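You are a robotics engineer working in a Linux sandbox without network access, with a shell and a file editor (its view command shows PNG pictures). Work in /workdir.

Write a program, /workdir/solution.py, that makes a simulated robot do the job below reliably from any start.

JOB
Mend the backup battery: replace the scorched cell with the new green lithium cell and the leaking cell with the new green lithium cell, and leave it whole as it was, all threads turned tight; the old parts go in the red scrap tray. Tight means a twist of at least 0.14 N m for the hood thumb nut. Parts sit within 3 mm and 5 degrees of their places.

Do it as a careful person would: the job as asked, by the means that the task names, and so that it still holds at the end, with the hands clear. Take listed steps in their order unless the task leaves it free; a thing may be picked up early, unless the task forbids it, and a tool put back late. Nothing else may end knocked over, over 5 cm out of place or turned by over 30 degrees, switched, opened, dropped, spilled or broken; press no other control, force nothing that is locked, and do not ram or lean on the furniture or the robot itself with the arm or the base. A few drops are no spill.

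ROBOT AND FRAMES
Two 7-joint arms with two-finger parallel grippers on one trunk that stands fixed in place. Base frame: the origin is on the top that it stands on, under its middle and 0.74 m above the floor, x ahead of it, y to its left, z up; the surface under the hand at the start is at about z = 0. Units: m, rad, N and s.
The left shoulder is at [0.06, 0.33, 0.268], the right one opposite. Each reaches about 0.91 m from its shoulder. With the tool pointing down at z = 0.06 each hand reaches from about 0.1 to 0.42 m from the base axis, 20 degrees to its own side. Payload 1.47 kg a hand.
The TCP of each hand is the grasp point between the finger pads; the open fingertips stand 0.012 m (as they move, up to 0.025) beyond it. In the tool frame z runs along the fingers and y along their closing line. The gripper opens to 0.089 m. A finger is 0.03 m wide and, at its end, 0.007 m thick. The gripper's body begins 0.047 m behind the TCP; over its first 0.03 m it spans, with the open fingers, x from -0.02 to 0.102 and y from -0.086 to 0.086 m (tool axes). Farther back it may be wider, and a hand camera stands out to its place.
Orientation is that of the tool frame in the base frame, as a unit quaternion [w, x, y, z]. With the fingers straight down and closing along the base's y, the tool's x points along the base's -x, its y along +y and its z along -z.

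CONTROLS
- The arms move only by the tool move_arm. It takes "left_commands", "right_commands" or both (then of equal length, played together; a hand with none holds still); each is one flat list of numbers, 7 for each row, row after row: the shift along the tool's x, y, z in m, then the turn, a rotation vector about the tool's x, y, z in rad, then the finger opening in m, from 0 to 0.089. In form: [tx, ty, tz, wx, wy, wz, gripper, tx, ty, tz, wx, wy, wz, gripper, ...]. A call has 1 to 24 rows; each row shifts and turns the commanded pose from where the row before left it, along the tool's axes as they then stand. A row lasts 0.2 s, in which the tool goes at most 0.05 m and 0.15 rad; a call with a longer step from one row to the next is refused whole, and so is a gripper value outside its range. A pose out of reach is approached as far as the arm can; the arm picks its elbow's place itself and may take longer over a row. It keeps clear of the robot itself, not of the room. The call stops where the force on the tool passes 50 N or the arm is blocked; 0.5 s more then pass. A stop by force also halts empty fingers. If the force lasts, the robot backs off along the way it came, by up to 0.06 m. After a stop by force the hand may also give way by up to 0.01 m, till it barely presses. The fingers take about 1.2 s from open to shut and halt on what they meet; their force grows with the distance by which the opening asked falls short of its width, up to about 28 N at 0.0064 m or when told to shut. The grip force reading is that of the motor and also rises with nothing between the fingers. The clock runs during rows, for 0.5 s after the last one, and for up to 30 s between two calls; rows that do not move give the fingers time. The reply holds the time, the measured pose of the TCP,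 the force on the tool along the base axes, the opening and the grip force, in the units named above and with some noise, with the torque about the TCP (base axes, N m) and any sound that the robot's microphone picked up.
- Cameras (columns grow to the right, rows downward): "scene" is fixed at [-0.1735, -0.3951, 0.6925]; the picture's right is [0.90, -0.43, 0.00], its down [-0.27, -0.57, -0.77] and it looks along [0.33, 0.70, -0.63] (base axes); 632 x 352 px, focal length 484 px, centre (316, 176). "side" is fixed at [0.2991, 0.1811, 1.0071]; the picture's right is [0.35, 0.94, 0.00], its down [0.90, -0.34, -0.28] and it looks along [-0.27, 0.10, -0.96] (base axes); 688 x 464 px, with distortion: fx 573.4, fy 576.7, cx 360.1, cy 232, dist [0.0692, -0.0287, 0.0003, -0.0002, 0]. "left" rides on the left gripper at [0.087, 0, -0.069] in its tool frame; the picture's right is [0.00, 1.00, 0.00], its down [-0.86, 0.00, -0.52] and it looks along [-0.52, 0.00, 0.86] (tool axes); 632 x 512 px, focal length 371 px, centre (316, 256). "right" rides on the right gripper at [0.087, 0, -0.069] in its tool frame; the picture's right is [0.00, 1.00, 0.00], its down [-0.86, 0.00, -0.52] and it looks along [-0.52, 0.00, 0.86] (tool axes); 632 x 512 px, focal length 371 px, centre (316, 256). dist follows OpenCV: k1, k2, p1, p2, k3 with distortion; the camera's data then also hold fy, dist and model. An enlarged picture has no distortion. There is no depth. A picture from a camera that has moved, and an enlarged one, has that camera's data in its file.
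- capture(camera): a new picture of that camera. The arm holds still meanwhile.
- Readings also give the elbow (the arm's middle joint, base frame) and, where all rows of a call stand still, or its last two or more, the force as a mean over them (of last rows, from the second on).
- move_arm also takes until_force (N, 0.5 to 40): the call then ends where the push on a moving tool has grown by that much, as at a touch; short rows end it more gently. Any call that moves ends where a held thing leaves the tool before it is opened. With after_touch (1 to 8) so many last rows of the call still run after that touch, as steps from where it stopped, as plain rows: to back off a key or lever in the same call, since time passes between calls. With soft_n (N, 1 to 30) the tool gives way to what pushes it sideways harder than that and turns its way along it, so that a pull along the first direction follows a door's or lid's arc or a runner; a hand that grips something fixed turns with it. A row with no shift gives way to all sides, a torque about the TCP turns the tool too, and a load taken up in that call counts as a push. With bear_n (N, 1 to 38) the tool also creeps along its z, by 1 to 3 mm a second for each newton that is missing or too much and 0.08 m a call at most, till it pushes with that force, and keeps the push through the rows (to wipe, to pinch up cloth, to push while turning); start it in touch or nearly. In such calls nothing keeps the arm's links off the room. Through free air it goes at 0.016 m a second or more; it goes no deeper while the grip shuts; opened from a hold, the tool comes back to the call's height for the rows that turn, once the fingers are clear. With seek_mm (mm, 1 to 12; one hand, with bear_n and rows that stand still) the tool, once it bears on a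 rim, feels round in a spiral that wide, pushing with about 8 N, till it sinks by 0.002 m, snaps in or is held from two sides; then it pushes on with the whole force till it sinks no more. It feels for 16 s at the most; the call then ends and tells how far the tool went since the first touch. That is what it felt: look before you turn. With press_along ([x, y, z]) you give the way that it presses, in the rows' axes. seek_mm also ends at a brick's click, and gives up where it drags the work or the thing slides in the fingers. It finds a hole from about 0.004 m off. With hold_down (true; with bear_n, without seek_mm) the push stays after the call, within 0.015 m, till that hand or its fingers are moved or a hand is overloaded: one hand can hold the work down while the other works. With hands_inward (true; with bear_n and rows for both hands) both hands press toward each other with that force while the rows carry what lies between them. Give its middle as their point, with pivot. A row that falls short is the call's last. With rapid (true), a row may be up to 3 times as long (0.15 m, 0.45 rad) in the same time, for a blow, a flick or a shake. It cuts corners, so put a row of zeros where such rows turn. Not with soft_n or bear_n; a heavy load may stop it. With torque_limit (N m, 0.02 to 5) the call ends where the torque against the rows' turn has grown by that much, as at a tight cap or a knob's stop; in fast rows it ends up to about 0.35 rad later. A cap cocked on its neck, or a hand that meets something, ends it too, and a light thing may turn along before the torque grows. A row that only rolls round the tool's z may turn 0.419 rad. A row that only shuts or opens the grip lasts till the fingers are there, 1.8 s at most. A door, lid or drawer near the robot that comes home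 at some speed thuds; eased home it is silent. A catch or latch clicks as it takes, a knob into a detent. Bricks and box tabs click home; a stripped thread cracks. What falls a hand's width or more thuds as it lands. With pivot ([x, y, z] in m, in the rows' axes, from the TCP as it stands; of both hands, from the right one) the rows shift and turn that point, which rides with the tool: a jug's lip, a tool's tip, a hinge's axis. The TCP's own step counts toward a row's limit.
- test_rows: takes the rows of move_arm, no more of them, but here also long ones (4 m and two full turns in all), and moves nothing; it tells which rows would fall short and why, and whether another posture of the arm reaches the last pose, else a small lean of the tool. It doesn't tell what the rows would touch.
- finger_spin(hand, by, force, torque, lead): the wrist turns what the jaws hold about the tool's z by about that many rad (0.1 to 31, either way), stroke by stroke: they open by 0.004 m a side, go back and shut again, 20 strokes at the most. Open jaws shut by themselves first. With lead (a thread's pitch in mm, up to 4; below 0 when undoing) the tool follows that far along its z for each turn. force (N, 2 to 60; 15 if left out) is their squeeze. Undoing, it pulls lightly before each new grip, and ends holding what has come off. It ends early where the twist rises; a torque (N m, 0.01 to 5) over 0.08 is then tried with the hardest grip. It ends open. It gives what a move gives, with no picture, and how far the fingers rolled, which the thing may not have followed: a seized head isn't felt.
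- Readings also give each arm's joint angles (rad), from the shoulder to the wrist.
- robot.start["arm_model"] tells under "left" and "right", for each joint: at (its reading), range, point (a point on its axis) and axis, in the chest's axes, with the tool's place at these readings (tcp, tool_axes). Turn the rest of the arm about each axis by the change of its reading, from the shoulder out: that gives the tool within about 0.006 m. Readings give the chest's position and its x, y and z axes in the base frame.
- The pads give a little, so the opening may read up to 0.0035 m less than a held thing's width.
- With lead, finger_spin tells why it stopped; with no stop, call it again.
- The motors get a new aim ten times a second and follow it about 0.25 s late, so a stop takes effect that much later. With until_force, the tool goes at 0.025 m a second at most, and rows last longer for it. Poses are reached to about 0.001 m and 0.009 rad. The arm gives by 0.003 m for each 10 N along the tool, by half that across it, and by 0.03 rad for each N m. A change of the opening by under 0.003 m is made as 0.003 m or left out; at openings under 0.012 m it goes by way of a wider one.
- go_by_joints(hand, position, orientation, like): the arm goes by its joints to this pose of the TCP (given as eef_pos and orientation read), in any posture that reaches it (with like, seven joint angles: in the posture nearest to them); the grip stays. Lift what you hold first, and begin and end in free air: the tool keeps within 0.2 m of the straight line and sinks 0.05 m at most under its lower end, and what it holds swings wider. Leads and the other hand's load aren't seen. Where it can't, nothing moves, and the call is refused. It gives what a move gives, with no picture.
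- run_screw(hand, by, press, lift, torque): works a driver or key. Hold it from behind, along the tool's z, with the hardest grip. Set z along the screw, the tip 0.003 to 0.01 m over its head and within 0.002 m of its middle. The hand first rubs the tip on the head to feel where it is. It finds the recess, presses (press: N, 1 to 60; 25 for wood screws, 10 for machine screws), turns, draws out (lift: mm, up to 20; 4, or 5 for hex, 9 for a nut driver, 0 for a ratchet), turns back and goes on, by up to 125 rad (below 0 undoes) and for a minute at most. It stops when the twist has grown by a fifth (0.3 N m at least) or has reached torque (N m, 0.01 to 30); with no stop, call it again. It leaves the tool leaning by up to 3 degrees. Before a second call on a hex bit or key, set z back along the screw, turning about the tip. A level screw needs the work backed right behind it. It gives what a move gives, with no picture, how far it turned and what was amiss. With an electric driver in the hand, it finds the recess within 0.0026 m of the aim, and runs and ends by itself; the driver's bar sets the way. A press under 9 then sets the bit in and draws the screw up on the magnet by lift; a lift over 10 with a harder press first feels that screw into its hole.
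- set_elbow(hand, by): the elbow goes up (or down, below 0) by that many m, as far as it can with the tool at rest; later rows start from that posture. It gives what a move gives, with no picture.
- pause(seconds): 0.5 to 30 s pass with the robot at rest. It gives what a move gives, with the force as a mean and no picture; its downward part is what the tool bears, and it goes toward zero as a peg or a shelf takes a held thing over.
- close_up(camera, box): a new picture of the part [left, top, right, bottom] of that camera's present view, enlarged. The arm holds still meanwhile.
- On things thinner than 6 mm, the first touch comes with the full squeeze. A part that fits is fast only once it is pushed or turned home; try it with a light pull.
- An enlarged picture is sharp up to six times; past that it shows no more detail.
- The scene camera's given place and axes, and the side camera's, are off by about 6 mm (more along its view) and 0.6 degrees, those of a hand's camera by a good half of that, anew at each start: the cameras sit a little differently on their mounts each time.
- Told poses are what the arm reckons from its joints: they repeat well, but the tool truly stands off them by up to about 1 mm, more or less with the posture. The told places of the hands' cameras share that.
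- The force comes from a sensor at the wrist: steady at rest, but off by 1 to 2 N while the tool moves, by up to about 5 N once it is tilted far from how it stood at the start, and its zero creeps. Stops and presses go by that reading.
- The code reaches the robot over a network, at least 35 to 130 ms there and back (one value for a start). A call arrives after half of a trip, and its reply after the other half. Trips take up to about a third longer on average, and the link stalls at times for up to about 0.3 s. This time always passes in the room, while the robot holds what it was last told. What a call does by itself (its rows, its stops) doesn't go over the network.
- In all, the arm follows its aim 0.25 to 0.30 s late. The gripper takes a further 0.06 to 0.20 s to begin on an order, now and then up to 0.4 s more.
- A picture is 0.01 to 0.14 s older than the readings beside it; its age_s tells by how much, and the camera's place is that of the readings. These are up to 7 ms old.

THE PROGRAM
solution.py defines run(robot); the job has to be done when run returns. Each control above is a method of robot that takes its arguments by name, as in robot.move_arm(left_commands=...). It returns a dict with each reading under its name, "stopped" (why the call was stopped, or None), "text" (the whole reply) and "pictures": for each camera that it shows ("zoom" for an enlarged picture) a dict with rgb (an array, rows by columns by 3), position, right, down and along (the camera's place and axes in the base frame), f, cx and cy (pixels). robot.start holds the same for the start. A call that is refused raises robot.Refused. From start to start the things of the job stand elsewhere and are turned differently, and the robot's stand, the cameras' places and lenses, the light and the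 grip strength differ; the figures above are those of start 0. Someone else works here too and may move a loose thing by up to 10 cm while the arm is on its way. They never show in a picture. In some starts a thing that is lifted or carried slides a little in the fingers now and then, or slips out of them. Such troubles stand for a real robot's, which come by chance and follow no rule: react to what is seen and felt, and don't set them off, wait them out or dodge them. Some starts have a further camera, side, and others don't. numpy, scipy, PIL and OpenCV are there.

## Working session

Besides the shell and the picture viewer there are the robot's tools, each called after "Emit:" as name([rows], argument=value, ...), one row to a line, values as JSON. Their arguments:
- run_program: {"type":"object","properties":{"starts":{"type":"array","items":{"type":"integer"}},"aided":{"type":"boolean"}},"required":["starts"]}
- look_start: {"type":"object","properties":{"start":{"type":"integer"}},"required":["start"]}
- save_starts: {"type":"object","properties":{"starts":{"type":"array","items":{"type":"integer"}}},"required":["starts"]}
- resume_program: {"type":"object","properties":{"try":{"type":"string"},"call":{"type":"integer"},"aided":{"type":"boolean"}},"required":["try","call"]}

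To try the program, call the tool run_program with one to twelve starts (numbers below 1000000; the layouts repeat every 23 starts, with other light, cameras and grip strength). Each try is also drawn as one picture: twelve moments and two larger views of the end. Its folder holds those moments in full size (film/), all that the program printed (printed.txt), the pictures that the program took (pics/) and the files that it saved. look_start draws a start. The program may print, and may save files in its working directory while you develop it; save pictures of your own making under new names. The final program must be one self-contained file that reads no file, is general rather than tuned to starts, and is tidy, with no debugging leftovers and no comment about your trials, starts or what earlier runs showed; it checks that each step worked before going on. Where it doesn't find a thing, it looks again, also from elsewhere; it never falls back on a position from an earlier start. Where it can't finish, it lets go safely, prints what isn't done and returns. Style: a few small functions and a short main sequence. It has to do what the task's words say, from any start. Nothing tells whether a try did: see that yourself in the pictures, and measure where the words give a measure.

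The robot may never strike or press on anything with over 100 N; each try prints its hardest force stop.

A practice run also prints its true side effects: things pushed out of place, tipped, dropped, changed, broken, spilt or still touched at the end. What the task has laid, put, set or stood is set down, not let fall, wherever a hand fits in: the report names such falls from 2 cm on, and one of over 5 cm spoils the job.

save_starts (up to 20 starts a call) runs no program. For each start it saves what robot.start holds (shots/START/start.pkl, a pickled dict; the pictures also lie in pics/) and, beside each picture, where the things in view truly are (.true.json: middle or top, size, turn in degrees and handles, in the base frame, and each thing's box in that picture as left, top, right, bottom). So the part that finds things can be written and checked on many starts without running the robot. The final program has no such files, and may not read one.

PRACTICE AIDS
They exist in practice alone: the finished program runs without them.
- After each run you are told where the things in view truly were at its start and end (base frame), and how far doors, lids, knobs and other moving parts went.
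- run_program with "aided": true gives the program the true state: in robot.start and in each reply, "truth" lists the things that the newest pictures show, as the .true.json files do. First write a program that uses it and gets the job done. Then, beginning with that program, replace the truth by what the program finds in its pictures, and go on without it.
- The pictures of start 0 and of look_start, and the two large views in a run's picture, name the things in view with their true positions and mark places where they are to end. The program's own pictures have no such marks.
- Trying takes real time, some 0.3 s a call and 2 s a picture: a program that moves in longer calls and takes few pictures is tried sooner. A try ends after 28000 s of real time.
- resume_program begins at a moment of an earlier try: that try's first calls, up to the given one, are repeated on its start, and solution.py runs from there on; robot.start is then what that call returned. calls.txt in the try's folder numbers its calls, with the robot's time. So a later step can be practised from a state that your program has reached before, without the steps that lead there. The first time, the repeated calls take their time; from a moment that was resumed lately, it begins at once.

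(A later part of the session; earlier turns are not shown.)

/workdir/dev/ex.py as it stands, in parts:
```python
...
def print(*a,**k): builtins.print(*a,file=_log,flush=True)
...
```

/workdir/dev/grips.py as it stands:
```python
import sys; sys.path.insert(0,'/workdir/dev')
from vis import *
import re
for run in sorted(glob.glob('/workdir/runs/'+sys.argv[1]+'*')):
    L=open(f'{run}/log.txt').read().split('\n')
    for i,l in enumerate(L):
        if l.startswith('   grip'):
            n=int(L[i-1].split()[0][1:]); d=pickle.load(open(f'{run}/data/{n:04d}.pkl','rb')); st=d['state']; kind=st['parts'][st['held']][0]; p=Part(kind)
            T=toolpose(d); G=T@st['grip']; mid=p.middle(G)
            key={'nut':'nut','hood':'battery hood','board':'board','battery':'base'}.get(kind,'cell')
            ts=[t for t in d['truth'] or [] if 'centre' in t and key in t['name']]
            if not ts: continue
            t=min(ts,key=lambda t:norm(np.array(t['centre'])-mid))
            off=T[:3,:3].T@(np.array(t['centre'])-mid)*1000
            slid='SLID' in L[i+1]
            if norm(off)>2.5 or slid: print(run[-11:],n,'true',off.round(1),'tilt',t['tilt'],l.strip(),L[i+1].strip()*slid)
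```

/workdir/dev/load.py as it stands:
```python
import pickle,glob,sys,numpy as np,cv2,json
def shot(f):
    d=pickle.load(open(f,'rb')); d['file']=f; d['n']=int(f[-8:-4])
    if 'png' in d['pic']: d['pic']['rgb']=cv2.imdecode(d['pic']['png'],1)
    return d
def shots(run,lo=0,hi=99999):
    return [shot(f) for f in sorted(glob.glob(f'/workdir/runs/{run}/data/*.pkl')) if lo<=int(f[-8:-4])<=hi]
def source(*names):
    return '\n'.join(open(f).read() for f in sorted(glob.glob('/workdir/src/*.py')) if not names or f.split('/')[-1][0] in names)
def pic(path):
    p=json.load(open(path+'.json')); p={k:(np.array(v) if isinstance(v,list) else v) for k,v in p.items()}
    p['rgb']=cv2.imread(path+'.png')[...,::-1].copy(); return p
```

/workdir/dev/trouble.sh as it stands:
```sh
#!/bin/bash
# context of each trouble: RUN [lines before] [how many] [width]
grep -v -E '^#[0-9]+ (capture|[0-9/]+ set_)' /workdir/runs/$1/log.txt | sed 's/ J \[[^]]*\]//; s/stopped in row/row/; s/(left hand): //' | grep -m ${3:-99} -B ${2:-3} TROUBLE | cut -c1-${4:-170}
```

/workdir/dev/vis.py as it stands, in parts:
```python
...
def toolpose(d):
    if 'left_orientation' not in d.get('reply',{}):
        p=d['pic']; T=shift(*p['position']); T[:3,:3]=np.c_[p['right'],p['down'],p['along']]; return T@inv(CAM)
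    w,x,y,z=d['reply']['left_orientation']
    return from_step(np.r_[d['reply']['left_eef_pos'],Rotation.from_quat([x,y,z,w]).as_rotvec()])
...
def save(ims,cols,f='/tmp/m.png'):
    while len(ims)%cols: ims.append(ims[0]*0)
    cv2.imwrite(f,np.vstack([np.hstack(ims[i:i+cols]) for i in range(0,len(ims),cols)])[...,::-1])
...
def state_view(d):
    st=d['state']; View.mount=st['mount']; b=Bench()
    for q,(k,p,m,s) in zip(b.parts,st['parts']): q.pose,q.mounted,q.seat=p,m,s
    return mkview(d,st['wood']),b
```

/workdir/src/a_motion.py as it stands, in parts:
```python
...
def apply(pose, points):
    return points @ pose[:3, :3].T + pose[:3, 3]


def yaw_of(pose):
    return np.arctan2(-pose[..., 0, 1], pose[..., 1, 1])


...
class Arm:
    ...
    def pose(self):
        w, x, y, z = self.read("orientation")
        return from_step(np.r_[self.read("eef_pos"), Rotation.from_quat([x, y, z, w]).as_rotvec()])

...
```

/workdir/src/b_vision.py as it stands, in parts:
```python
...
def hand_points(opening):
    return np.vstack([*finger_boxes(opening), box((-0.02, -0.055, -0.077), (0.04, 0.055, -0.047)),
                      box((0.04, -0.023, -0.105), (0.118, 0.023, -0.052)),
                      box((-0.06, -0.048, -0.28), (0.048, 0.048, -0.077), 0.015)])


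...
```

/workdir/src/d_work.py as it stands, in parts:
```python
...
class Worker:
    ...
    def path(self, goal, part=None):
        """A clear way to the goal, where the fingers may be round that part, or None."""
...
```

View /tmp/m.png

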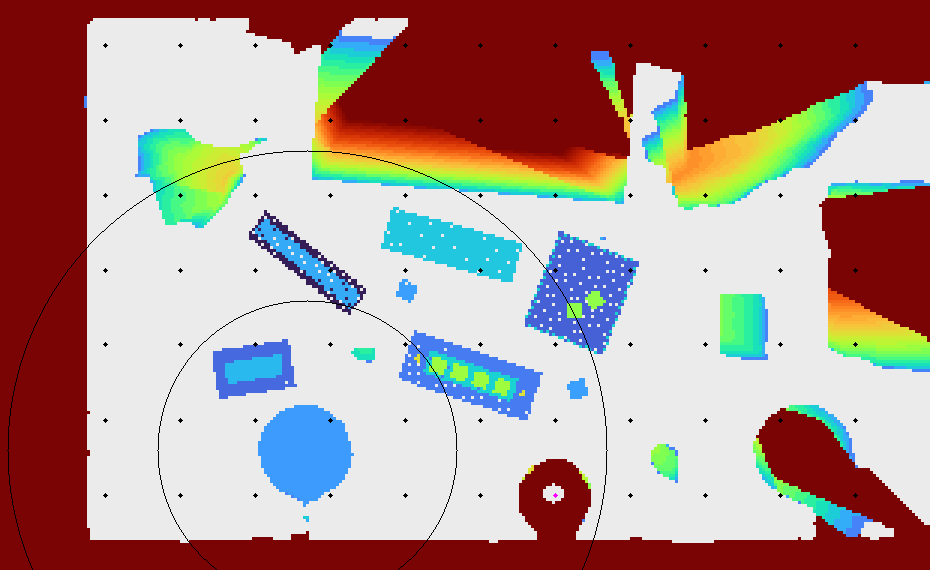

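Emit:
run_program(starts=[9,14,15,16,17,18], aided=true)

```text
start 9: the program ran to its end; ended at 1169 s after 972 calls; force stops 0; side effects: none; picture: runs/028_start9/film.png
truly, at the start (base frame, m): backup battery base middle [0.083, 0.149, 0.054], turned -106.0 degrees; green lithium cell middle [0.095, 0.193, 0.043], turned -106.0 degrees; green lithium cell middle [0.235, 0.35, 0.033], turned 143.0 degrees; green lithium cell middle [0.079, 0.135, 0.043], turned -106.0 degrees; green lithium cell middle [0.189, 0.41, 0.039], turned -130.0 degrees; grey battery hood middle [0.083, 0.149, 0.082], turned -106.0 degrees; hood thumb nut middle [0.103, 0.221, 0.1], turned -106.0 degrees; hood thumb nut middle [0.063, 0.078, 0.1], turned -106.0 degrees; scorched cell middle [0.087, 0.164, 0.043], turned -106.0 degrees; leaking cell middle [0.071, 0.106, 0.043], turned -106.0 degrees; red scrap tray top [0.268, -0.038, 0.004], turned 68.0 degrees; battery leaflet middle [0.5, 0.107, 0.133], turned -94.0 degrees; blue cloth middle [0.43, 0.475, 0.022], its own corners [[0.35, 0.515, 0.009], [0.375, 0.485, 0.001], [0.477, 0.376, 0.001], [0.423, 0.557, 0.006]], 21% lying open; red scrap tray middle [0.268, -0.038, 0.014], turned -112.0 degrees; teal t-shirt middle [0.479, -0.233, 0.035], its own corners (two of the hem, then the upper outer ends) [[0.56, -0.237, 0.002], [0.484, -0.256, 0.001], [0.463, -0.134, 0.001], [0.54, -0.306, 0.003]], the middle of its top edge [0.387, -0.18, 0.002], 17% lying open; new cell holder middle [0.167, 0.4, 0.01], turned -81.0 degrees
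truly, at the end (base frame, m): backup battery base middle [0.083, 0.15, 0.054], turned -106.0 degrees; green lithium cell middle [0.096, 0.193, 0.043], turned -106.0 degrees; green lithium cell middle [0.087, 0.164, 0.043], turned 21.0 degrees; green lithium cell middle [0.079, 0.136, 0.043], turned -106.0 degrees; green lithium cell middle [0.071, 0.107, 0.043], turned 88.0 degrees; grey battery hood middle [0.083, 0.149, 0.082], turned -106.0 degrees; hood thumb nut middle [0.103, 0.221, 0.1], turned 24.0 degrees; hood thumb nut middle [0.063, 0.079, 0.1], turned -1.0 degrees; scorched cell middle [0.244, -0.029, 0.037], turned -90.0 degrees; red scrap tray top [0.268, -0.038, 0.004], turned 68.0 degrees; folded teal t-shirt middle [0.293, -0.461, 0.031], turned -89.0 degrees; folded teal t-shirt middle [0.301, -0.456, 0.01], turned -91.0 degrees; six pole terminal middle [0.188, 0.252, 0.011], turned -92.0 degrees; relay box middle [0.228, -0.248, 0.013], turned -90.0 degrees; teal t-shirt middle [0.479, -0.233, 0.035], its own corners (two of the hem, then the upper outer ends) [[0.56, -0.237, 0.002], [0.484, -0.256, 0.001], [0.463, -0.134, 0.001], [0.54, -0.306, 0.003]], the middle of its top edge [0.387, -0.18, 0.002], 17% lying open; new cell holder middle [0.167, 0.4, 0.01], turned -81.0 degrees
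truly, parts that move: brown carton left bottom flap turns from 90 (shut) to 0 (open) degrees: 0 at the start, 0 to 0 on the way, 0 at the end; brown carton left wall turns from 90 (shut) to 0 (open) degrees: 2 at the start, 2 to 2 on the way, 2 at the end
The battery is mended.

start 14: the program ran to its end; ended at 1695 s after 1416 calls; force stops 0; side effects: none; picture: runs/028_start14/film.png
truly, at the start (base frame, m): backup battery base middle [0.222, 0.178, 0.054], turned -64.0 degrees; green lithium cell middle [0.202, 0.219, 0.043], turned -64.0 degrees; green lithium cell middle [0.153, 0.415, 0.039], turned 163.0 degrees; green lithium cell middle [0.229, 0.165, 0.043], turned -64.0 degrees; green lithium cell middle [0.238, 0.422, 0.033], turned -40.0 degrees; red contact board middle [0.222, 0.178, 0.083], turned -64.0 degrees; grey battery hood middle [0.222, 0.178, 0.082], turned -64.0 degrees; hood thumb nut middle [0.189, 0.245, 0.1], turned -64.0 degrees; hood thumb nut middle [0.255, 0.112, 0.1], turned -64.0 degrees; scorched cell middle [0.216, 0.192, 0.043], turned -64.0 degrees; leaking cell middle [0.242, 0.138, 0.043], turned -64.0 degrees; red scrap tray top [0.21, -0.031, 0.004], turned 68.0 degrees; battery leaflet middle [0.467, 0.191, 0.133], turned -90.0 degrees; teal t-shirt middle [0.479, -0.183, 0.035], its own corners (two of the hem, then the upper outer ends) [[0.56, -0.188, 0.002], [0.484, -0.206, 0.001], [0.463, -0.085, 0.001], [0.54, -0.256, 0.003]], the middle of its top edge [0.387, -0.131, 0.002], 17% lying open; blue cloth middle [0.431, 0.525, 0.022], its own corners [[0.35, 0.564, 0.009], [0.375, 0.534, 0.001], [0.477, 0.426, 0.001], [0.423, 0.607, 0.006]], 21% lying open; new cell holder middle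 [0.177, 0.408, 0.01], turned -85.0 degrees
truly, at the end (base frame, m): backup battery base middle [0.224, 0.178, 0.054], turned -64.0 degrees; green lithium cell middle [0.204, 0.218, 0.043], turned -63.0 degrees; green lithium cell middle [0.243, 0.137, 0.043], turned 66.0 degrees; green lithium cell middle [0.23, 0.164, 0.043], turned -62.0 degrees; green lithium cell middle [0.217, 0.191, 0.043], turned -141.0 degrees; red contact board middle [0.224, 0.178, 0.083], turned -64.0 degrees; grey battery hood middle [0.224, 0.177, 0.082], turned -64.0 degrees; hood thumb nut middle [0.191, 0.244, 0.1], turned 146.0 degrees; hood thumb nut middle [0.256, 0.111, 0.1], turned 87.0 degrees; scorched cell middle [0.186, -0.022, 0.037], turned -102.0 degrees; leaking cell middle [0.203, -0.049, 0.037], turned -60.0 degrees; red scrap tray top [0.21, -0.031, 0.004], turned 68.0 degrees; folded teal t-shirt middle [0.293, -0.411, 0.031], turned -89.0 degrees; folded teal t-shirt middle [0.301, -0.406, 0.01], turned -91.0 degrees; battery leaflet middle [0.467, 0.191, 0.133], turned -90.0 degrees; six pole terminal middle [0.188, 0.302, 0.011], turned -92.0 degrees
mount new cell: the new cell has slid in the fingers
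mount nut: the nut does not go down
mount nut: the nut does not go down
mount nut: the arm stopped: stopped in row 5 (left hand): the force on the tool changed by as much as was asked
mount nut: the arm stopped: stopped in row 13 (left hand): the force on the tool changed by as much as was asked
mount nut: the nut has slid in the fingers
The battery is mended.

start 15: the program ran to its end; ended at 1521 s after 1665 calls; force stops 0; side effects: none; picture: runs/028_start15/film.png
truly, at the start (base frame, m): backup battery base middle [0.281, 0.09, 0.054], turned -72.0 degrees; green lithium cell middle [0.267, 0.133, 0.043], turned -72.0 degrees; green lithium cell middle [0.15, 0.251, 0.009], turned -79.0 degrees; green lithium cell middle [0.286, 0.076, 0.043], turned -72.0 degrees; green lithium cell middle [0.25, 0.392, 0.009], turned 165.0 degrees; grey battery hood middle [0.281, 0.09, 0.082], turned -72.0 degrees; hood thumb nut middle [0.258, 0.161, 0.1], turned -72.0 degrees; hood thumb nut middle [0.304, 0.02, 0.1], turned -72.0 degrees; scorched cell middle [0.276, 0.105, 0.043], turned -72.0 degrees; leaking cell middle [0.295, 0.047, 0.043], turned -72.0 degrees; red scrap tray top [0.236, -0.091, 0.004], turned 87.0 degrees; battery leaflet middle [0.478, 0.089, 0.133], turned -95.0 degrees; blue cloth middle [0.43, 0.425, 0.022], its own corners [[0.35, 0.465, 0.009], [0.375, 0.435, 0.001], [0.477, 0.326, 0.001], [0.423, 0.507, 0.006]], 21% lying open; teal t-shirt middle [0.479, -0.283, 0.035], its own corners (two of the hem, then the upper outer ends) [[0.56, -0.287, 0.002], [0.484, -0.306, 0.001], [0.463, -0.184, 0.001], [0.54, -0.356, 0.003]], the middle of its top edge [0.387, -0.23, 0.002], 17% lying open; red scrap tray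 middle [0.236, -0.091, 0.014], turned -93.0 degrees; new cell holder middle [0.216, 0.309, 0.01], turned -96.0 degrees
truly, at the end (base frame, m): backup battery base middle [0.278, 0.094, 0.054], turned -73.0 degrees; green lithium cell middle [0.265, 0.137, 0.043], turned -73.0 degrees; green lithium cell middle [0.274, 0.108, 0.043], turned -177.0 degrees; green lithium cell middle [0.283, 0.08, 0.043], turned -73.0 degrees; green lithium cell middle [0.292, 0.051, 0.043], turned 70.0 degrees; red contact board middle [0.278, 0.094, 0.083], turned -73.0 degrees; grey battery hood middle [0.279, 0.094, 0.082], turned -73.0 degrees; hood thumb nut middle [0.256, 0.165, 0.1], turned 73.0 degrees; hood thumb nut middle [0.301, 0.024, 0.1], turned -161.0 degrees; scorched cell middle [0.236, -0.072, 0.037], turned -90.0 degrees; leaking cell middle [0.261, -0.093, 0.037], turned -60.0 degrees; red scrap tray top [0.236, -0.091, 0.004], turned 87.0 degrees; six pole terminal middle [0.188, 0.202, 0.011], turned -92.0 degrees; folded teal t-shirt middle [0.293, -0.511, 0.031], turned -89.0 degrees; new cell holder middle [0.216, 0.309, 0.01], turned -96.0 degrees; folded teal t-shirt middle [0.302, -0.506, 0.01], turned -91.0 degrees
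stand up early new cell: the new cell is out of reach
stand up early new cell: the arm stopped: out of reach
mount new cell: the new cell does not go down
The battery is mended.

start 16: the program ran to its end; ended at 242 s after 259 calls; force stops 0; side effects: none; picture: runs/028_start16/film.png
truly, at the start (base frame, m): backup battery base middle [0.301, 0.161, 0.054], turned -86.0 degrees; green lithium cell middle [0.298, 0.206, 0.043], turned -86.0 degrees; green lithium cell middle [0.171, 0.361, 0.039], turned -110.0 degrees; green lithium cell middle [0.243, 0.435, 0.009], turned 116.0 degrees; red contact board middle [0.301, 0.161, 0.083], turned -86.0 degrees; grey battery hood middle [0.301, 0.161, 0.082], turned -86.0 degrees; hood thumb nut middle [0.296, 0.235, 0.1], turned -86.0 degrees; hood thumb nut middle [0.305, 0.087, 0.1], turned -86.0 degrees; scorched cell middle [0.3, 0.176, 0.043], turned -86.0 degrees; red scrap tray top [0.161, 0.002, 0.004], turned 7.0 degrees; battery leaflet middle [0.521, 0.102, 0.133], turned -89.0 degrees; blue cloth middle [0.43, 0.475, 0.022], its own corners [[0.35, 0.515, 0.009], [0.375, 0.485, 0.001], [0.477, 0.376, 0.001], [0.423, 0.557, 0.006]], 21% lying open; new cell holder middle [0.181, 0.402, 0.01], turned -64.0 degrees; teal t-shirt middle [0.479, -0.233, 0.035], its own corners (two of the hem, then the upper outer ends) [[0.56, -0.237, 0.002], [0.484, -0.256, 0.001], [0.463, -0.134, 0.001], [0.54, -0.306, 0.003]], the middle of its top edge [0.387, -0.18, 0.002], 17% lying open; six pole terminal middle [0.188, 0.252, 0.011], turned -92.0 degrees; red scrap tray middle [0.161, 0.002, 0.014], turned -173.0 degrees
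truly, at the end (base frame, m): backup battery base middle [0.301, 0.161, 0.054], turned -86.0 degrees; green lithium cell middle [0.298, 0.206, 0.043], turned -86.0 degrees; green lithium cell middle [0.297, 0.353, 0.033], turned -132.0 degrees; green lithium cell middle [0.242, 0.434, 0.009], turned 116.0 degrees; red contact board middle [0.301, 0.161, 0.083], turned -86.0 degrees; grey battery hood middle [0.301, 0.161, 0.082], turned -86.0 degrees; hood thumb nut middle [0.296, 0.235, 0.1], turned -86.0 degrees; hood thumb nut middle [0.305, 0.087, 0.1], turned -86.0 degrees; scorched cell middle [0.3, 0.176, 0.043], turned -86.0 degrees; red scrap tray top [0.161, 0.002, 0.004], turned 7.0 degrees; folded teal t-shirt middle [0.293, -0.461, 0.031], turned -89.0 degrees; new cell holder middle [0.181, 0.402, 0.01], turned -64.0 degrees; folded teal t-shirt middle [0.301, -0.456, 0.01], turned -91.0 degrees; six pole terminal middle [0.188, 0.252, 0.011], turned -92.0 degrees; blue cloth middle [0.43, 0.475, 0.022], its own corners [[0.35, 0.515, 0.009], [0.375, 0.485, 0.001], [0.477, 0.376, 0.001], [0.423, 0.557, 0.006]], 21% lying open; relay box middle [0.228, -0.248, 0.013], turned -90.0 degrees
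stand up early new cell: there is no place for the new cell
stand up early new cell: there is no place for the new cell
stand up early new cell: there is no place for the new cell
stand up early new cell: there is no place for the new cell
stand up early new cell: there is no place for the new cell
stand up early new cell: there is no place for the new cell
stand up early new cell: there is no place for the new cell
stand up early new cell: there is no place for the new cell
Not done: 'stand up early new cell' and the steps after it.

start 17: the program ran to its end; ended at 800 s after 602 calls; force stops 0; side effects: none; picture: runs/028_start17/film.png
truly, at the start (base frame, m): backup battery base middle [0.288, 0.159, 0.054], turned -91.0 degrees; green lithium cell middle [0.192, 0.228, 0.009], turned 118.0 degrees; green lithium cell middle [0.241, 0.288, 0.009], turned 16.0 degrees; grey battery hood middle [0.288, 0.159, 0.082], turned -91.0 degrees; hood thumb nut middle [0.289, 0.233, 0.1], turned -91.0 degrees; hood thumb nut middle [0.287, 0.085, 0.1], turned -91.0 degrees; red scrap tray top [0.135, -0.041, 0.004], turned -176.0 degrees; battery leaflet middle [0.438, 0.059, 0.133], turned -90.0 degrees; blue cloth middle [0.43, 0.425, 0.022], its own corners [[0.35, 0.465, 0.009], [0.375, 0.435, 0.001], [0.477, 0.326, 0.001], [0.423, 0.507, 0.006]], 21% lying open; teal t-shirt middle [0.479, -0.283, 0.035], its own corners (two of the hem, then the upper outer ends) [[0.56, -0.287, 0.002], [0.484, -0.306, 0.001], [0.463, -0.184, 0.001], [0.54, -0.356, 0.003]], the middle of its top edge [0.387, -0.23, 0.002], 17% lying open; six pole terminal middle [0.192, 0.194, 0.011], turned -95.0 degrees; new cell holder middle [0.209, 0.365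, 0.01], turned -74.0 degrees; red scrap tray middle [0.135, -0.041, 0.014], turned 4.0 degrees
truly, at the end (base frame, m): backup battery base middle [0.288, 0.158, 0.054], turned -91.0 degrees; green lithium cell middle [0.289, 0.203, 0.043], turned -91.0 degrees; green lithium cell middle [0.238, -0.044, 0.033], turned -65.0 degrees; green lithium cell middle [0.288, 0.143, 0.043], turned -91.0 degrees; green lithium cell middle [0.241, 0.288, 0.009], turned 16.0 degrees; red contact board middle [0.284, 0.449, 0.008], turned 111.0 degrees; grey battery hood middle [0.13, 0.099, 0.012], turned -1.0 degrees; hood thumb nut middle [0.333, 0.316, 0.007], turned -120.0 degrees; hood thumb nut middle [0.26, 0.016, 0.007], turned -174.0 degrees; scorched cell middle [0.132, -0.015, 0.037], turned -90.0 degrees; leaking cell middle [0.287, 0.113, 0.043], turned -91.0 degrees; red scrap tray top [0.135, -0.041, 0.004], turned -176.0 degrees; folded teal t-shirt middle [0.293, -0.511, 0.031], turned -89.0 degrees; new cell holder middle [0.209, 0.365, 0.01], turned -74.0 degrees; folded teal t-shirt middle [0.302, -0.506, 0.01], turned -91.0 degrees; blue cloth middle [0.43, 0.425, 0.022], its own corners [[0.35, 0.465, 0.009], [0.375, 0.435, 0.001], [0.477, 0.326, 0.001], [0.423, 0.507, 0.006]], 21% lying open
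mount new cell: the new cell is out of reach
mount new cell: the new cell is not where it should be
mount new cell: the arm stopped: out of reach
mount new cell: the arm stopped: out of reach
mount new cell: the arm stopped: out of reach
mount new cell: the arm stopped: out of reach
mount new cell: the arm stopped: out of reach
mount new cell: the arm stopped: out of reach
Not done: 'mount new cell' and the steps after it.

start 18: the program ran to its end; ended at 879 s after 613 calls; force stops 0; side effects: none; picture: runs/028_start18/film.png
truly, at the start (base frame, m): backup battery base middle [0.111, 0.163, 0.054], turned -114.0 degrees; green lithium cell middle [0.129, 0.204, 0.043], turned -114.0 degrees; green lithium cell middle [0.111, 0.462, 0.009], turned 85.0 degrees; green lithium cell middle [0.105, 0.149, 0.043], turned -114.0 degrees; green lithium cell middle [0.236, 0.473, 0.033], turned 112.0 degrees; red contact board middle [0.111, 0.163, 0.083], turned -114.0 degrees; grey battery hood middle [0.111, 0.163, 0.082], turned -114.0 degrees; hood thumb nut middle [0.141, 0.231, 0.1], turned -114.0 degrees; hood thumb nut middle [0.081, 0.095, 0.1], turned -114.0 degrees; scorched cell middle [0.117, 0.177, 0.043], turned -114.0 degrees; leaking cell middle [0.092, 0.122, 0.043], turned -114.0 degrees; red scrap tray top [0.203, -0.029, 0.004], turned 87.0 degrees; battery leaflet middle [0.464, 0.165, 0.133], turned -94.0 degrees; blue cloth middle [0.43, 0.525, 0.022], its own corners [[0.35, 0.565, 0.009], [0.375, 0.535, 0.001], [0.477, 0.426, 0.001], [0.423, 0.607, 0.006]], 21% lying open; red scrap tray middle [0.203, -0.029, 0.014], turned -93.0 degrees; teal t-shirt middle [0.479, -0.183, 0.035], its own corners (two of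 the hem, then the upper outer ends) [[0.56, -0.187, 0.002], [0.484, -0.206, 0.001], [0.463, -0.084, 0.001], [0.54, -0.256, 0.003]], the middle of its top edge [0.387, -0.13, 0.002], 17% lying open
truly, at the end (base frame, m): backup battery base middle [0.224, 0.161, 0.054], turned -91.0 degrees; green lithium cell middle [0.225, 0.206, 0.043], turned -91.0 degrees; green lithium cell middle [0.111, 0.462, 0.009], turned 85.0 degrees; green lithium cell middle [0.224, 0.146, 0.043], turned -91.0 degrees; green lithium cell middle [0.236, 0.473, 0.033], turned 112.0 degrees; red contact board middle [0.224, 0.161, 0.083], turned -91.0 degrees; grey battery hood middle [0.223, 0.161, 0.091], turned -90.0 degrees; hood thumb nut middle [0.32, 0.256, 0.007], turned 38.0 degrees; hood thumb nut middle [0.116, 0.087, 0.007], turned 79.0 degrees; scorched cell middle [0.224, 0.176, 0.043], turned -91.0 degrees; leaking cell middle [0.223, 0.116, 0.043], turned -91.0 degrees; red scrap tray top [0.203, -0.029, 0.004], turned 87.0 degrees; folded teal t-shirt middle [0.293, -0.411, 0.031], turned -89.0 degrees; new cell holder middle [0.183, 0.42, 0.01], turned -95.0 degrees; folded teal t-shirt middle [0.301, -0.406, 0.01], turned -91.0 degrees; six pole terminal middle [0.188, 0.302, 0.011], turned -92.0 degrees
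take off hood: the hood is not where it should be
take off hood: the hood is not where it should be
take off hood: the hood is not where it should be
take off hood: the battery is not to be seen
take off hood: the battery is not to be seen
take off hood: the battery is not to be seen
take off hood: the battery is not to be seen
take off hood: the battery is not to be seen
Not done: 'take off hood' and the steps after it.
```

```bash
cd /workdir && echo == 18; dev/trouble.sh 028_start18 9 1 150; grep -E "in seat|find|confirm (hood|battery)|TROUBLE" runs/028_start18/log.txt | tail -n 38 | head -n 22 | cut -c1-130; echo == 14; dev/trouble.sh 028_start14 5 6 150 | tail -n 34; python3 dev/grips.py 028
```

```text
== 18
#320 454/469 move l 1  p [0.3198, 0.2555, 0.0287] F [0.1, -0.4, 0.2] Tz 0.01 w 0.0374 
#321 457/471 move l 4 {'until_force': 12} p [0.3189, 0.2558, 0.0687] F [-0.1, -0.4, 0.0] Tz 0.0 w 0.0374 
confirm nut 0.782 [0.1163 -0.1895 0.5000] [0.3201 0.2551 0.0135] 105.344
===== take off hood 0 @322
#323 458/472 move l 1  p [0.319, 0.2557, 0.0687] F [-0.1, -0.4, 0.0] Tz 0.0 w 0.0677 
#326 461/473 move l 7  p [0.1755, 0.1619, 0.1404] F [0.1, -0.3, 0.0] Tz 0.0 w 0.0677 
#329 463/475 move l 6  p [0.2747, 0.16, 0.1399] F [-0.2, -0.3, 0.0] Tz 0.0 w 0.0677 
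confirm battery 0.406 [-0.18 -1.14 -0.51] [0.2247 0.1599 0.0007] 88.975
confirm hood 0.557 [-3.09 0.16 2.00] [0.2216 0.1600 0.0967] 90.817
TROUBLE the hood is not where it should be 
confirm battery 0.531 [0.5343 0.6172 0.4214] [0.2243 0.1603 0.0009] 88.324
confirm battery 0.528 [0.5102 0.6830 0.2906] [0.2248 0.1610 0.0012] 88.899
confirm battery 0.406 [-0.18 -1.14 -0.51] [0.2247 0.1599 0.0007] 88.975
confirm hood 0.557 [-3.09 0.16 2.00] [0.2216 0.1600 0.0967] 90.817
TROUBLE the hood is not where it should be 
in seat? hood 0.584 [-2.47 -0.17 0.10]
in seat? nut 0.077 [-6.10 -5.89 6.00]
in seat? nut 0.079 [1.56 5.97 -5.65]
confirm battery 0.417 [-0.42 0.20 -0.79] [0.2242 0.1601 -0.0001] 88.576
confirm battery 0.415 [0.45 -0.18 0.89] [0.2247 0.1599 0.0008] 89.073
confirm hood 0.562 [-2.90 0.07 1.41] [0.2218 0.1600 0.0962] 90.754
TROUBLE the hood is not where it should be 
in seat? hood 0.566 [-2.97 -0.21 -0.17]
in seat? nut 0.066 [5.05 -6.08 -5.64]
in seat? nut 0.077 [2.47 5.96 -5.82]
confirm battery 0.419 [0.1328 -0.0135 -0.5769] [0.2248 0.1599 0.0002] 88.858
confirm battery 0.412 [-0.0262 0.0150 0.4176] [0.2248 0.1599 0.0006] 88.608
confirm hood 0.563 [-3.44 0.04 1.96] [0.2214 0.1599 0.0966] 90.896
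TROUBLE the hood is not where it should be 
in seat? hood 0.588 [-3.16 -0.36 0.02]
in seat? nut 0.078 [-6.14 -5.72 6.00]
in seat? nut 0.076 [0.32 5.99 -5.92]
== 14
#1013 1169/971 move l 7 {'until_force': 6} p [0.216, 0.2292, 0.1297] F [-1.2, 1.5, 1.1] Tz 0.01 w 0.0204 STOP row 3 the force on the tool changed by a
   lower True 2.351
#1014 1174/976 move l 3 {'bear_n': 5, 'seek_mm': 3} p [0.2127, 0.2313, 0.1296] F [-1.8, 6.2, 2.3] Tz 0.03 w 0.0204 STOP row 3 it sank and bears again,
#1015 1175/978 move l 7 {'until_force': 6} p [0.2127, 0.2312, 0.1296] F [-2.8, 2.1, 2.0] Tz 0.02 w 0.0204 STOP row 3 the force on the tool changed by 
   lower True 2.251
TROUBLE the nut does not go down 
--
#1100 1286/1050 move l 7 {'until_force': 6} p [0.2101, 0.2341, 0.1297] F [0.0, -0.2, -0.2] Tz 0.0 w 0.0204 STOP row 2 the force on the tool changed by
   lower True 2.620
#1101 1291/1056 move l 3 {'bear_n': 5, 'seek_mm': 3} p [0.207, 0.2368, 0.1295] F [-0.7, 4.6, 2.3] Tz 0.02 w 0.0204 STOP row 3 it sank and bears again,
#1102 1292/1057 move l 7 {'until_force': 6} p [0.2069, 0.2367, 0.1295] F [2.0, 2.1, 1.0] Tz 0.02 w 0.0204 STOP row 3 the force on the tool changed by 
   lower True 2.420
TROUBLE the nut does not go down 
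--
   SLID
#1108 1298/1065 move l 5  p [0.2943, 0.2842, 0.1651] F [-0.3, -0.3, -1.1] Tz 0.02 w 0.0204 
   grip nut 0.496 0.497 [0.85 -0.25 -1.09]
#1111 1300/1067 move l 2  p [0.293, 0.2831, 0.164] F [0.1, -0.2, -0.4] Tz 0.02 w 0.0204 
#1112 1302/1069 move l 13 {'until_force': 4} p [0.2928, 0.284, 0.1268] F [0.0, -0.1, 0.3] Tz 0.01 w 0.0204 STOP row 5 the force on the tool changed by
TROUBLE the arm stopped: row 5 the force on the tool changed by as much as was asked 
--
   grip nut 0.523 0.523 [0.59 -0.00 -1.38]
#1118 1310/1076 move l 13  p [0.2915, 0.3487, 0.1611] F [0.2, -0.3, -0.5] Tz 0.01 w 0.0204 
   grip nut 0.506 0.508 [2.01 0.21 -1.47]
#1121 1311/1077 move l 2  p [0.2912, 0.3497, 0.161] F [0.0, -0.1, -0.5] Tz 0.01 w 0.0204 
#1122 1317/1082 move l 13 {'until_force': 4} p [0.2916, 0.3492, 0.0478] F [-0.7, -0.5, 1.5] Tz -0.02 w 0.0204 STOP row 13 the force on the tool change
TROUBLE the arm stopped: row 13 the force on the tool changed by as much as was asked 
--
#1192 1413/1147 move l 8  p [0.2756, 0.2468, 0.1649] F [0.5, -0.1, -0.7] Tz 0.02 w 0.0204 
#1195 1415/1149 move l 5  p [0.2803, 0.3459, 0.1652] F [0.3, -0.2, -0.5] Tz 0.02 w 0.0204 
confirm battery 0.537 [0.1458 0.1579 0.2361] [0.2749 0.2230 0.0000] 87.461
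   grip nut 0.543 0.690 [-1.51 -0.39 5.48]
   SLID
TROUBLE the nut has slid in the fingers 
028_start14 347 true [ 0.2 -0.   2.9] tilt 0 grip nut 0.705 0.706 [0.66 -0.42 2.00] 
028_start14 591 true [-1.1  0.7  4.3] tilt 0 grip new cell 0.604 0.661 [-1.18 0.80 3.96] SLID
028_start14 786 true [-0.5 -0.3  3.6] tilt 0 grip board 0.542 0.669 [-0.58 -0.24 3.82] SLID
028_start14 1005 true [-0.1  0.1  3.1] tilt 0 grip nut 0.738 0.739 [0.76 -0.17 2.09] 
028_start14 1022 true [-1.  -0.4  2.5] tilt 1 grip nut 0.735 0.745 [2.52 -0.64 -0.54] 
028_start14 1092 true [-0.8 -0.7  3.3] tilt 0 grip nut 0.751 0.751 [1.08 -0.18 1.50] 
028_start14 1105 true [-0.6 -0.   4.1] tilt 13 grip nut 0.500 0.569 [5.61 0.20 -1.47] SLID
028_start14 1109 true [-6.4 -0.4  5.5] tilt 14 grip nut 0.496 0.497 [0.85 -0.25 -1.09] 
028_start14 1115 true [-7.2 -0.5  4.7] tilt 14 grip nut 0.523 0.523 [0.59 -0.00 -1.38] 
028_start14 1119 true [-6.9 -0.3  5.5] tilt 15 grip nut 0.506 0.508 [2.01 0.21 -1.47] 
028_start14 1125 true [-6.8 -0.3  5. ] tilt 14 grip nut 0.486 0.490 [-3.11 -0.74 1.45] 
028_start14 1129 true [-7.2 -0.5  4.8] tilt 15 grip nut 0.494 0.506 [-1.44 -0.17 -3.86] 
028_start14 1197 true [-0.4  0.1  4.9] tilt 3 grip nut 0.543 0.690 [-1.51 -0.39 5.48] SLID
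028_start15 1001 true [-0.9 -0.   7.5] tilt 0 grip hood 0.613 0.805 [-0.38 0.63 6.79] SLID
028_start15 1405 true [-1.2  0.5  2.1] tilt 0 grip nut 0.656 0.656 [1.55 0.16 -0.64] 
028_start17 410 true [ 1.6 -1.1 -1.7] tilt 0 grip board 0.655 0.655 [0.66 -0.20 -0.79] 
```

```bash
cd /workdir/dev && cat > /tmp/r1.py <<'E'
import sys; sys.path.insert(0,'/workdir/dev')
from vis import *
last=None
S=shots('028_start18',0,335)
for d in S:
    t=[(t['centre'],t['tilt']) for t in d['truth'] if 'battery hood' in t['name'] and 'centre' in t]
    if t and t!=last: print(d['n'],d['tag'],t); last=t
ims=[d['pic']['rgb'] for d in S if d['n']>=326][:2]
save(ims,2)
E
python3 /tmp/r1.py; grep -n -E "=====|pull" ../runs/028_start18/log.txt | head
```

```text
5 survey [([0.111, 0.163, 0.082], 0)]
92 take off nut [([0.111, 0.162, 0.095], 0)]
97 take off nut [([0.224, 0.161, 0.095], 0)]
104 take off nut [([0.224, 0.161, 0.082], 0)]
202 take off nut [([0.224, 0.16, 0.083], 0)]
311 take off nut [([0.224, 0.161, 0.083], 0)]
322 take off nut [([0.223, 0.161, 0.091], 6)]
2:===== survey 0 @1
54:===== stand up early new cell 0 @54
58:===== stand up early new cell 0 @58
60:===== take off nut 0 @73
186:   pull 0.300
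201:===== take off nut 0 @213
296:   pull 0.400
311:===== take off hood 0 @322
320:===== take off hood 1 @330
368:===== take off hood 2 @376
```

View /tmp/m.png

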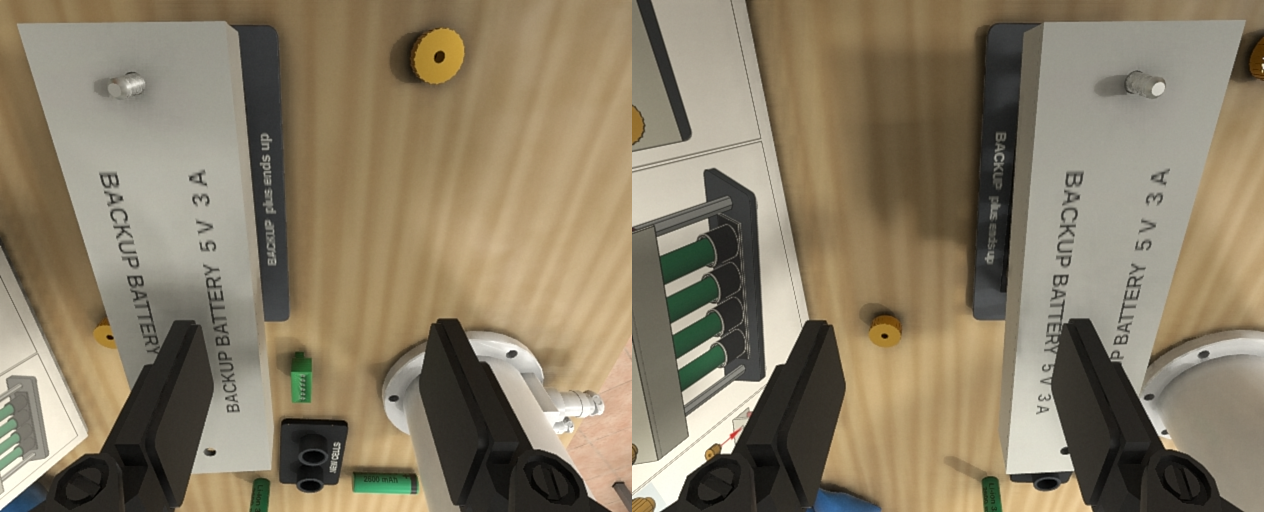

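```bash
cd /workdir && sed -n '292,311p' runs/028_start18/log.txt | grep -v capture | cut -c1-175; cd dev; cat > /tmp/r1.py <<'E'
import sys; sys.path.insert(0,'/workdir/dev')
from vis import *
S=shots('028_start18',305,323)
for d in S:
    T=toolpose(d); print(d['n'],T[:3,3].round(4),np.degrees(yaw_of(T)).round(),[(t['centre'],t['tilt']) for t in d['truth'] if 'battery hood' in t['name'] and 'centre' in t])
save([d['pic']['rgb'][::2,::2] for d in S],3)
v,b=state_view(S[-1]); 
T=toolpose(S[-1]); T[2,3]=0.0287; P=apply(T,hand_points(0.038)); Q=apply(b.hood.pose,b.hood.body)
from scipy.spatial import cKDTree
dd,i=cKDTree(Q[:,:2]).query(P[P[:,2]<0.1][:,:2]); print(dd.min(), hand_points(0.038)[P[:,2]<0.1][dd.argmin()])
E
python3 /tmp/r1.py
```

```text
#307 438/455 move l 2  p [0.2259, 0.2345, 0.1274] F [-0.1, -0.4, 0.0] Tz 0.01 w 0.0317 J [0.5, -1.0, -0.0, 3.1, -0.0, 1.1, 0.0] 
#308 439/456 move l 1  p [0.2259, 0.2345, 0.1274] F [-0.1, -0.4, 0.0] Tz 0.0 w 0.0205 J [0.5, -1.0, -0.0, 3.1, -0.0, 1.1, 0.0] 
#309 440/457 move l 2 {'until_force': 12} p [0.2256, 0.2349, 0.1469] F [-0.1, -0.6, -0.4] Tz 0.0 w 0.0205 J [0.5, -1.1, -0.0, 3.0, -0.0, 1.2, 0.0] 
#310 442/458 move l 2  p [0.2256, 0.2348, 0.1468] F [-0.1, -0.5, -0.4] Tz 0.0 w 0.0205 J [0.5, -1.1, -0.0, 3.0, -0.0, 1.2, 0.0] 
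   pull 0.400
   grip nut 0.736 0.736 [0.4319 -0.0321 0.2311]
#314 445/462 move l 7  p [0.3203, 0.2556, 0.1483] F [-0.1, -0.3, -0.3] Tz -0.01 w 0.0205 J [0.6, -0.7, -0.4, 2.8, -0.3, 1.0, -0.8] 
   grip nut 0.721 0.721 [0.10 0.12 0.92]
#317 446/463 move l 2  p [0.3202, 0.2559, 0.1479] F [-0.2, -0.4, -0.3] Tz 0.0 w 0.0205 J [0.6, -0.7, -0.4, 2.8, -0.3, 1.0, -0.8] 
#318 451/467 move l 11 {'until_force': 4} p [0.3197, 0.2558, 0.0394] F [-0.3, -0.5, -0.1] Tz 0.0 w 0.0205 J [0.7, -0.3, -0.5, 3.0, -0.3, 0.4, -0.8] 
   arrived [0.26 0.25 0.11 1.73 3.55 2.41]
#319 453/468 move l 11 {'until_force': 4} p [0.3198, 0.2555, 0.0287] F [-0.3, -0.4, 0.5] Tz 0.01 w 0.0205 J [0.7, -0.2, -0.5, 3.0, -0.3, 0.4, -0.9] STOP stopped in row 7 (left
   lower True 1.185
#320 454/469 move l 1  p [0.3198, 0.2555, 0.0287] F [0.1, -0.4, 0.2] Tz 0.01 w 0.0374 J [0.7, -0.2, -0.5, 3.0, -0.3, 0.4, -0.9] 
#321 457/471 move l 4 {'until_force': 12} p [0.3189, 0.2558, 0.0687] F [-0.1, -0.4, 0.0] Tz 0.0 w 0.0374 J [0.6, -0.4, -0.4, 2.9, -0.3, 0.6, -0.8] 
confirm nut 0.782 [0.1163 -0.1895 0.5000] [0.3201 0.2551 0.0135] 105.344
===== take off hood 0 @322
311 [0.2256 0.2348 0.1468] 150.0 [([0.224, 0.161, 0.083], 0)]
315 [0.3203 0.2556 0.1483] 105.0 [([0.224, 0.161, 0.083], 0)]
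322 [0.3189 0.2558 0.0687] 105.0 [([0.223, 0.161, 0.091], 6)]
0.004570094280566958 [-0.01    0.061  -0.0506]
```

View /tmp/m.png

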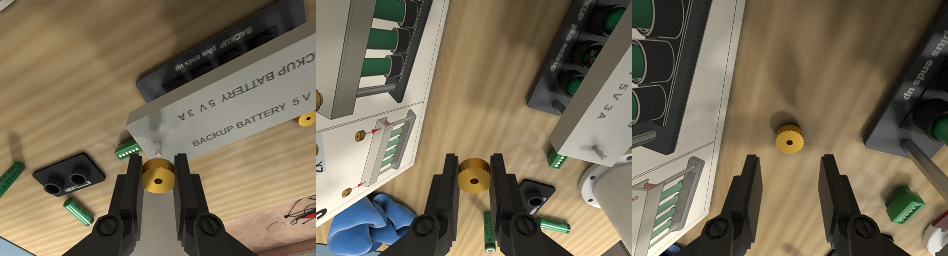

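```bash
cd /workdir/dev && cat > /tmp/r1.py <<'E'
import sys; sys.path.insert(0,'/workdir/dev')
from vis import *
for n,p in ((1109,(0.2928,0.284,0.1268)),(1119,(0.2916,0.3492,0.0478))):
    d=shots('028_start14',n,n)[0]; v,b=state_view(d); T=toolpose(d); T[:3,3]=p
    print(n,np.degrees(yaw_of(T)).round(),T[2,:3].round(2),b.battery.pose[:3,3],np.degrees(yaw_of(b.battery.pose)),[(t['name'],t['centre'],t.get('turn')) for t in d['truth'] if 'centre' in t and ('nut' in t['name'] or 'hood' in t['name'] or 'base' in t['name'])])
    from scipy.spatial import cKDTree
    H=hand_points(0.0204)
    for q in b.parts:
        if q.pose is None or q is b.parts[d['state']['held']]: continue
        Q=apply(inv(T)@q.pose,q.body); dd,i=cKDTree(H).query(Q)
        if dd.min()<0.03: print('  ',q.kind,dd.min().round(4),Q[dd.argmin()].round(3))
S=shots('028_start14',1105,1125)
save([d['pic']['rgb'][::2,::2] for d in S],4)
E
python3 /tmp/r1.py; ls ../runs/028_start14/film | head -20; sed -n '/^#1003 /,/^#1016 /p' ../runs/028_start14/log.txt | grep -v capture| sed 's/ J \[[^]]*\]//; s/stopped in row/row/; s/(left hand): //' | cut -c1-260 | head -24
```

```text
1109 124.0 [ 0.02 -0.   -1.  ] [0.24569864 0.16470445 0.00052701] 116.47321746043384 [('backup battery base', [0.275, 0.223, 0.054], None), ('grey battery hood', [0.275, 0.223, 0.083], None), ('hood thumb nut', [0.294, 0.285, 0.14], None), ('hood thumb nut', [0.272, 0.149, 0.1], None)]
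1119 -146.0 [ 0.01 -0.01 -1.  ] [0.24569864 0.16470445 0.00052701] 116.47321746043384 [('backup battery base', [0.275, 0.223, 0.054], None), ('grey battery hood', [0.275, 0.223, 0.083], None), ('hood thumb nut', [0.29, 0.348, 0.136], None), ('hood thumb nut', [0.272, 0.149, 0.1], None)]
00_0s.png
01_64s.png
02_128s.png
03_198s.png
04_280s.png
05_430s.png
06_592s.png
07_858s.png
08_1003s.png
09_1236s.png
10_1450s.png
11_1695s.png
#1003 1154/957 move l 6  p [0.2438, 0.2686, 0.168] F [0.0, -0.1, -0.8] Tz 0.02 w 0.0204 
confirm battery 0.305 [0.2970 -0.4046 -0.1059] [0.2493 0.1603 -0.0000] 116.534
   grip nut 0.738 0.739 [0.76 -0.17 2.09]
#1007 1156/960 move l 3  p [0.2173, 0.2259, 0.168] F [0.1, -0.1, -0.6] Tz 0.01 w 0.0204 
#1008 1158/961 move l 3 {'until_force': 4} p [0.2164, 0.2268, 0.142] F [0.1, 0.0, -1.0] Tz 0.02 w 0.0204 
   arrived [-0.75 -0.31 -0.65 0.43 1.55 -1.94]
#1009 1160/962 move l 13 {'until_force': 4} p [0.217, 0.2268, 0.1298] F [0.3, 0.1, -0.1] Tz 0.03 w 0.0204 STOP row 8 the force on the tool changed by as much
   lower True 2.451
#1010 1162/964 move l 7 {'until_force': 6} p [0.217, 0.2268, 0.1298] F [0.3, -0.1, -0.1] Tz 0.02 w 0.0204 STOP row 3 the force on the tool changed by as much
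   lower True 2.451
#1011 1166/969 move l 3 {'bear_n': 5, 'seek_mm': 3} p [0.2159, 0.2293, 0.1298] F [-2.4, 5.6, 2.0] Tz -0.06 w 0.0204 STOP row 3 it sank and bears again, or is held from the left tool went since the first touch: [-0.0012, 0.0027, 0.0]
#1012 1168/970 move l 7 {'until_force': 6} p [0.216, 0.2293, 0.1298] F [-3.2, 2.2, 1.6] Tz -0.01 w 0.0204 STOP row 3 the force on the tool changed by as much
   lower True 2.451
#1013 1169/971 move l 7 {'until_force': 6} p [0.216, 0.2292, 0.1297] F [-1.2, 1.5, 1.1] Tz 0.01 w 0.0204 STOP row 3 the force on the tool changed by as much
   lower True 2.351
#1014 1174/976 move l 3 {'bear_n': 5, 'seek_mm': 3} p [0.2127, 0.2313, 0.1296] F [-1.8, 6.2, 2.3] Tz 0.03 w 0.0204 STOP row 3 it sank and bears again, or is held from the left tool went since the first touch: [-0.0033, 0.002, -0.0002]
#1015 1175/978 move l 7 {'until_force': 6} p [0.2127, 0.2312, 0.1296] F [-2.8, 2.1, 2.0] Tz 0.02 w 0.0204 STOP row 3 the force on the tool changed by as much
   lower True 2.251
TROUBLE the nut does not go down 
===== mount nut 1 @1015
#1016 1176/978 move l 1  p [0.2127, 0.2312, 0.1296] F [-2.9, 6.8, 3.5] Tz 0.02 w 0.0204 
```

View /tmp/m.png

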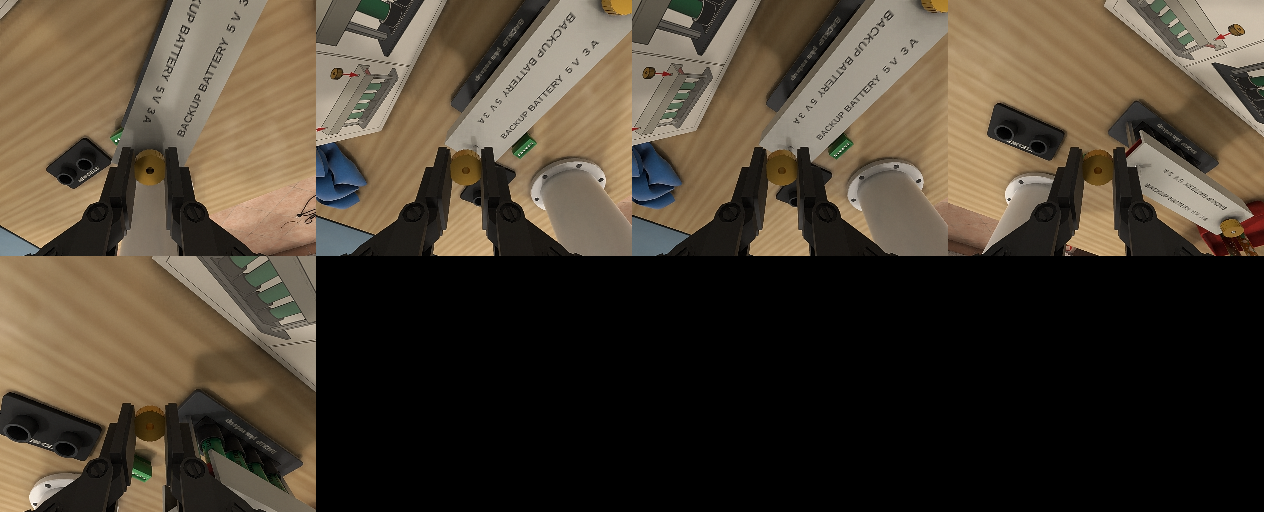

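```bash
cd /workdir/dev && cat > /tmp/r1.py <<'E'
import sys; sys.path.insert(0,'/workdir/dev')
from vis import *
last=None
for d in shots('028_start14',990,1200):
    t=[(t['centre'],t['tilt']) for t in d['truth'] if 'battery hood' in t['name'] and 'centre' in t]
    if t and t!=last: print(d['n'],d['tag'],t,toolpose(d)[:3,3].round(3)); last=t
E
python3 /tmp/r1.py; sed -n '/^#1088 /,/^#1109 /p' ../runs/028_start14/log.txt | head -36 | grep -v capture| sed 's/ J \[[^]]*\]//; s/stopped in row/row/; s/(left hand): //' | cut -c1-130 | head -30
```

```text
995 mount nut [([0.249, 0.16, 0.082], 0)] [0.297 0.28  0.029]
1018 mount nut [([0.245, 0.165, 0.082], 0)] [0.214 0.23  0.164]
1105 mount nut [([0.243, 0.18, 0.1], 13)] [0.207 0.236 0.164]
1109 mount nut [([0.275, 0.223, 0.083], 0)] [0.294 0.284 0.165]
#1090 1271/1035 move l 6  p [0.2395, 0.2728, 0.1674] F [0.3, -0.3, -0.5] Tz 0.01 w 0.0204 
confirm battery 0.324 [0.77 -0.48 0.77] [0.2457 0.1647 0.0005] 116.473
   grip nut 0.751 0.751 [1.08 -0.18 1.50]
#1094 1273/1038 move l 3  p [0.2129, 0.2311, 0.1667] F [0.2, -0.1, -0.4] Tz 0.01 w 0.0204 
#1095 1275/1039 move l 3 {'until_force': 4} p [0.2126, 0.2306, 0.1408] F [0.3, -0.1, -0.2] Tz 0.02 w 0.0204 
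   arrived [-0.28 0.24 0.28 -3.08 1.92 -1.12]
#1096 1277/1041 move l 12 {'until_force': 4} p [0.2129, 0.2311, 0.1298] F [0.5, 0.1, -0.1] Tz 0.01 w 0.0204 STOP row 8 the force o
   lower True 2.720
#1097 1278/1042 move l 7 {'until_force': 6} p [0.2129, 0.2311, 0.1298] F [0.5, -0.1, 0.0] Tz 0.01 w 0.0204 STOP row 2 the force on
   lower True 2.720
#1098 1284/1048 move l 3 {'bear_n': 5, 'seek_mm': 3} p [0.2102, 0.2342, 0.1297] F [-1.8, 0.1, 0.3] Tz 0.01 w 0.0204 STOP row 3 it 
#1099 1285/1050 move l 7 {'until_force': 6} p [0.2101, 0.2341, 0.1297] F [-0.7, -0.1, -0.1] Tz 0.01 w 0.0204 STOP row 2 the force 
   lower True 2.620
#1100 1286/1050 move l 7 {'until_force': 6} p [0.2101, 0.2341, 0.1297] F [0.0, -0.2, -0.2] Tz 0.0 w 0.0204 STOP row 2 the force on
   lower True 2.620
#1101 1291/1056 move l 3 {'bear_n': 5, 'seek_mm': 3} p [0.207, 0.2368, 0.1295] F [-0.7, 4.6, 2.3] Tz 0.02 w 0.0204 STOP row 3 it s
#1102 1292/1057 move l 7 {'until_force': 6} p [0.2069, 0.2367, 0.1295] F [2.0, 2.1, 1.0] Tz 0.02 w 0.0204 STOP row 3 the force on 
   lower True 2.420
TROUBLE the nut does not go down 
===== mount nut 2 @1102
#1103 1293/1058 move l 1  p [0.207, 0.2367, 0.1294] F [0.6, 4.6, 2.1] Tz 0.02 w 0.0204 
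#1104 1295/1061 move l 4 {'until_force': 12} p [0.2073, 0.2365, 0.1642] F [0.7, -0.6, -7.5] Tz 0.0 w 0.0204 
   grip nut 0.500 0.569 [5.61 0.20 -1.47]
   SLID
#1108 1298/1065 move l 5  p [0.2943, 0.2842, 0.1651] F [-0.3, -0.3, -1.1] Tz 0.02 w 0.0204 
```

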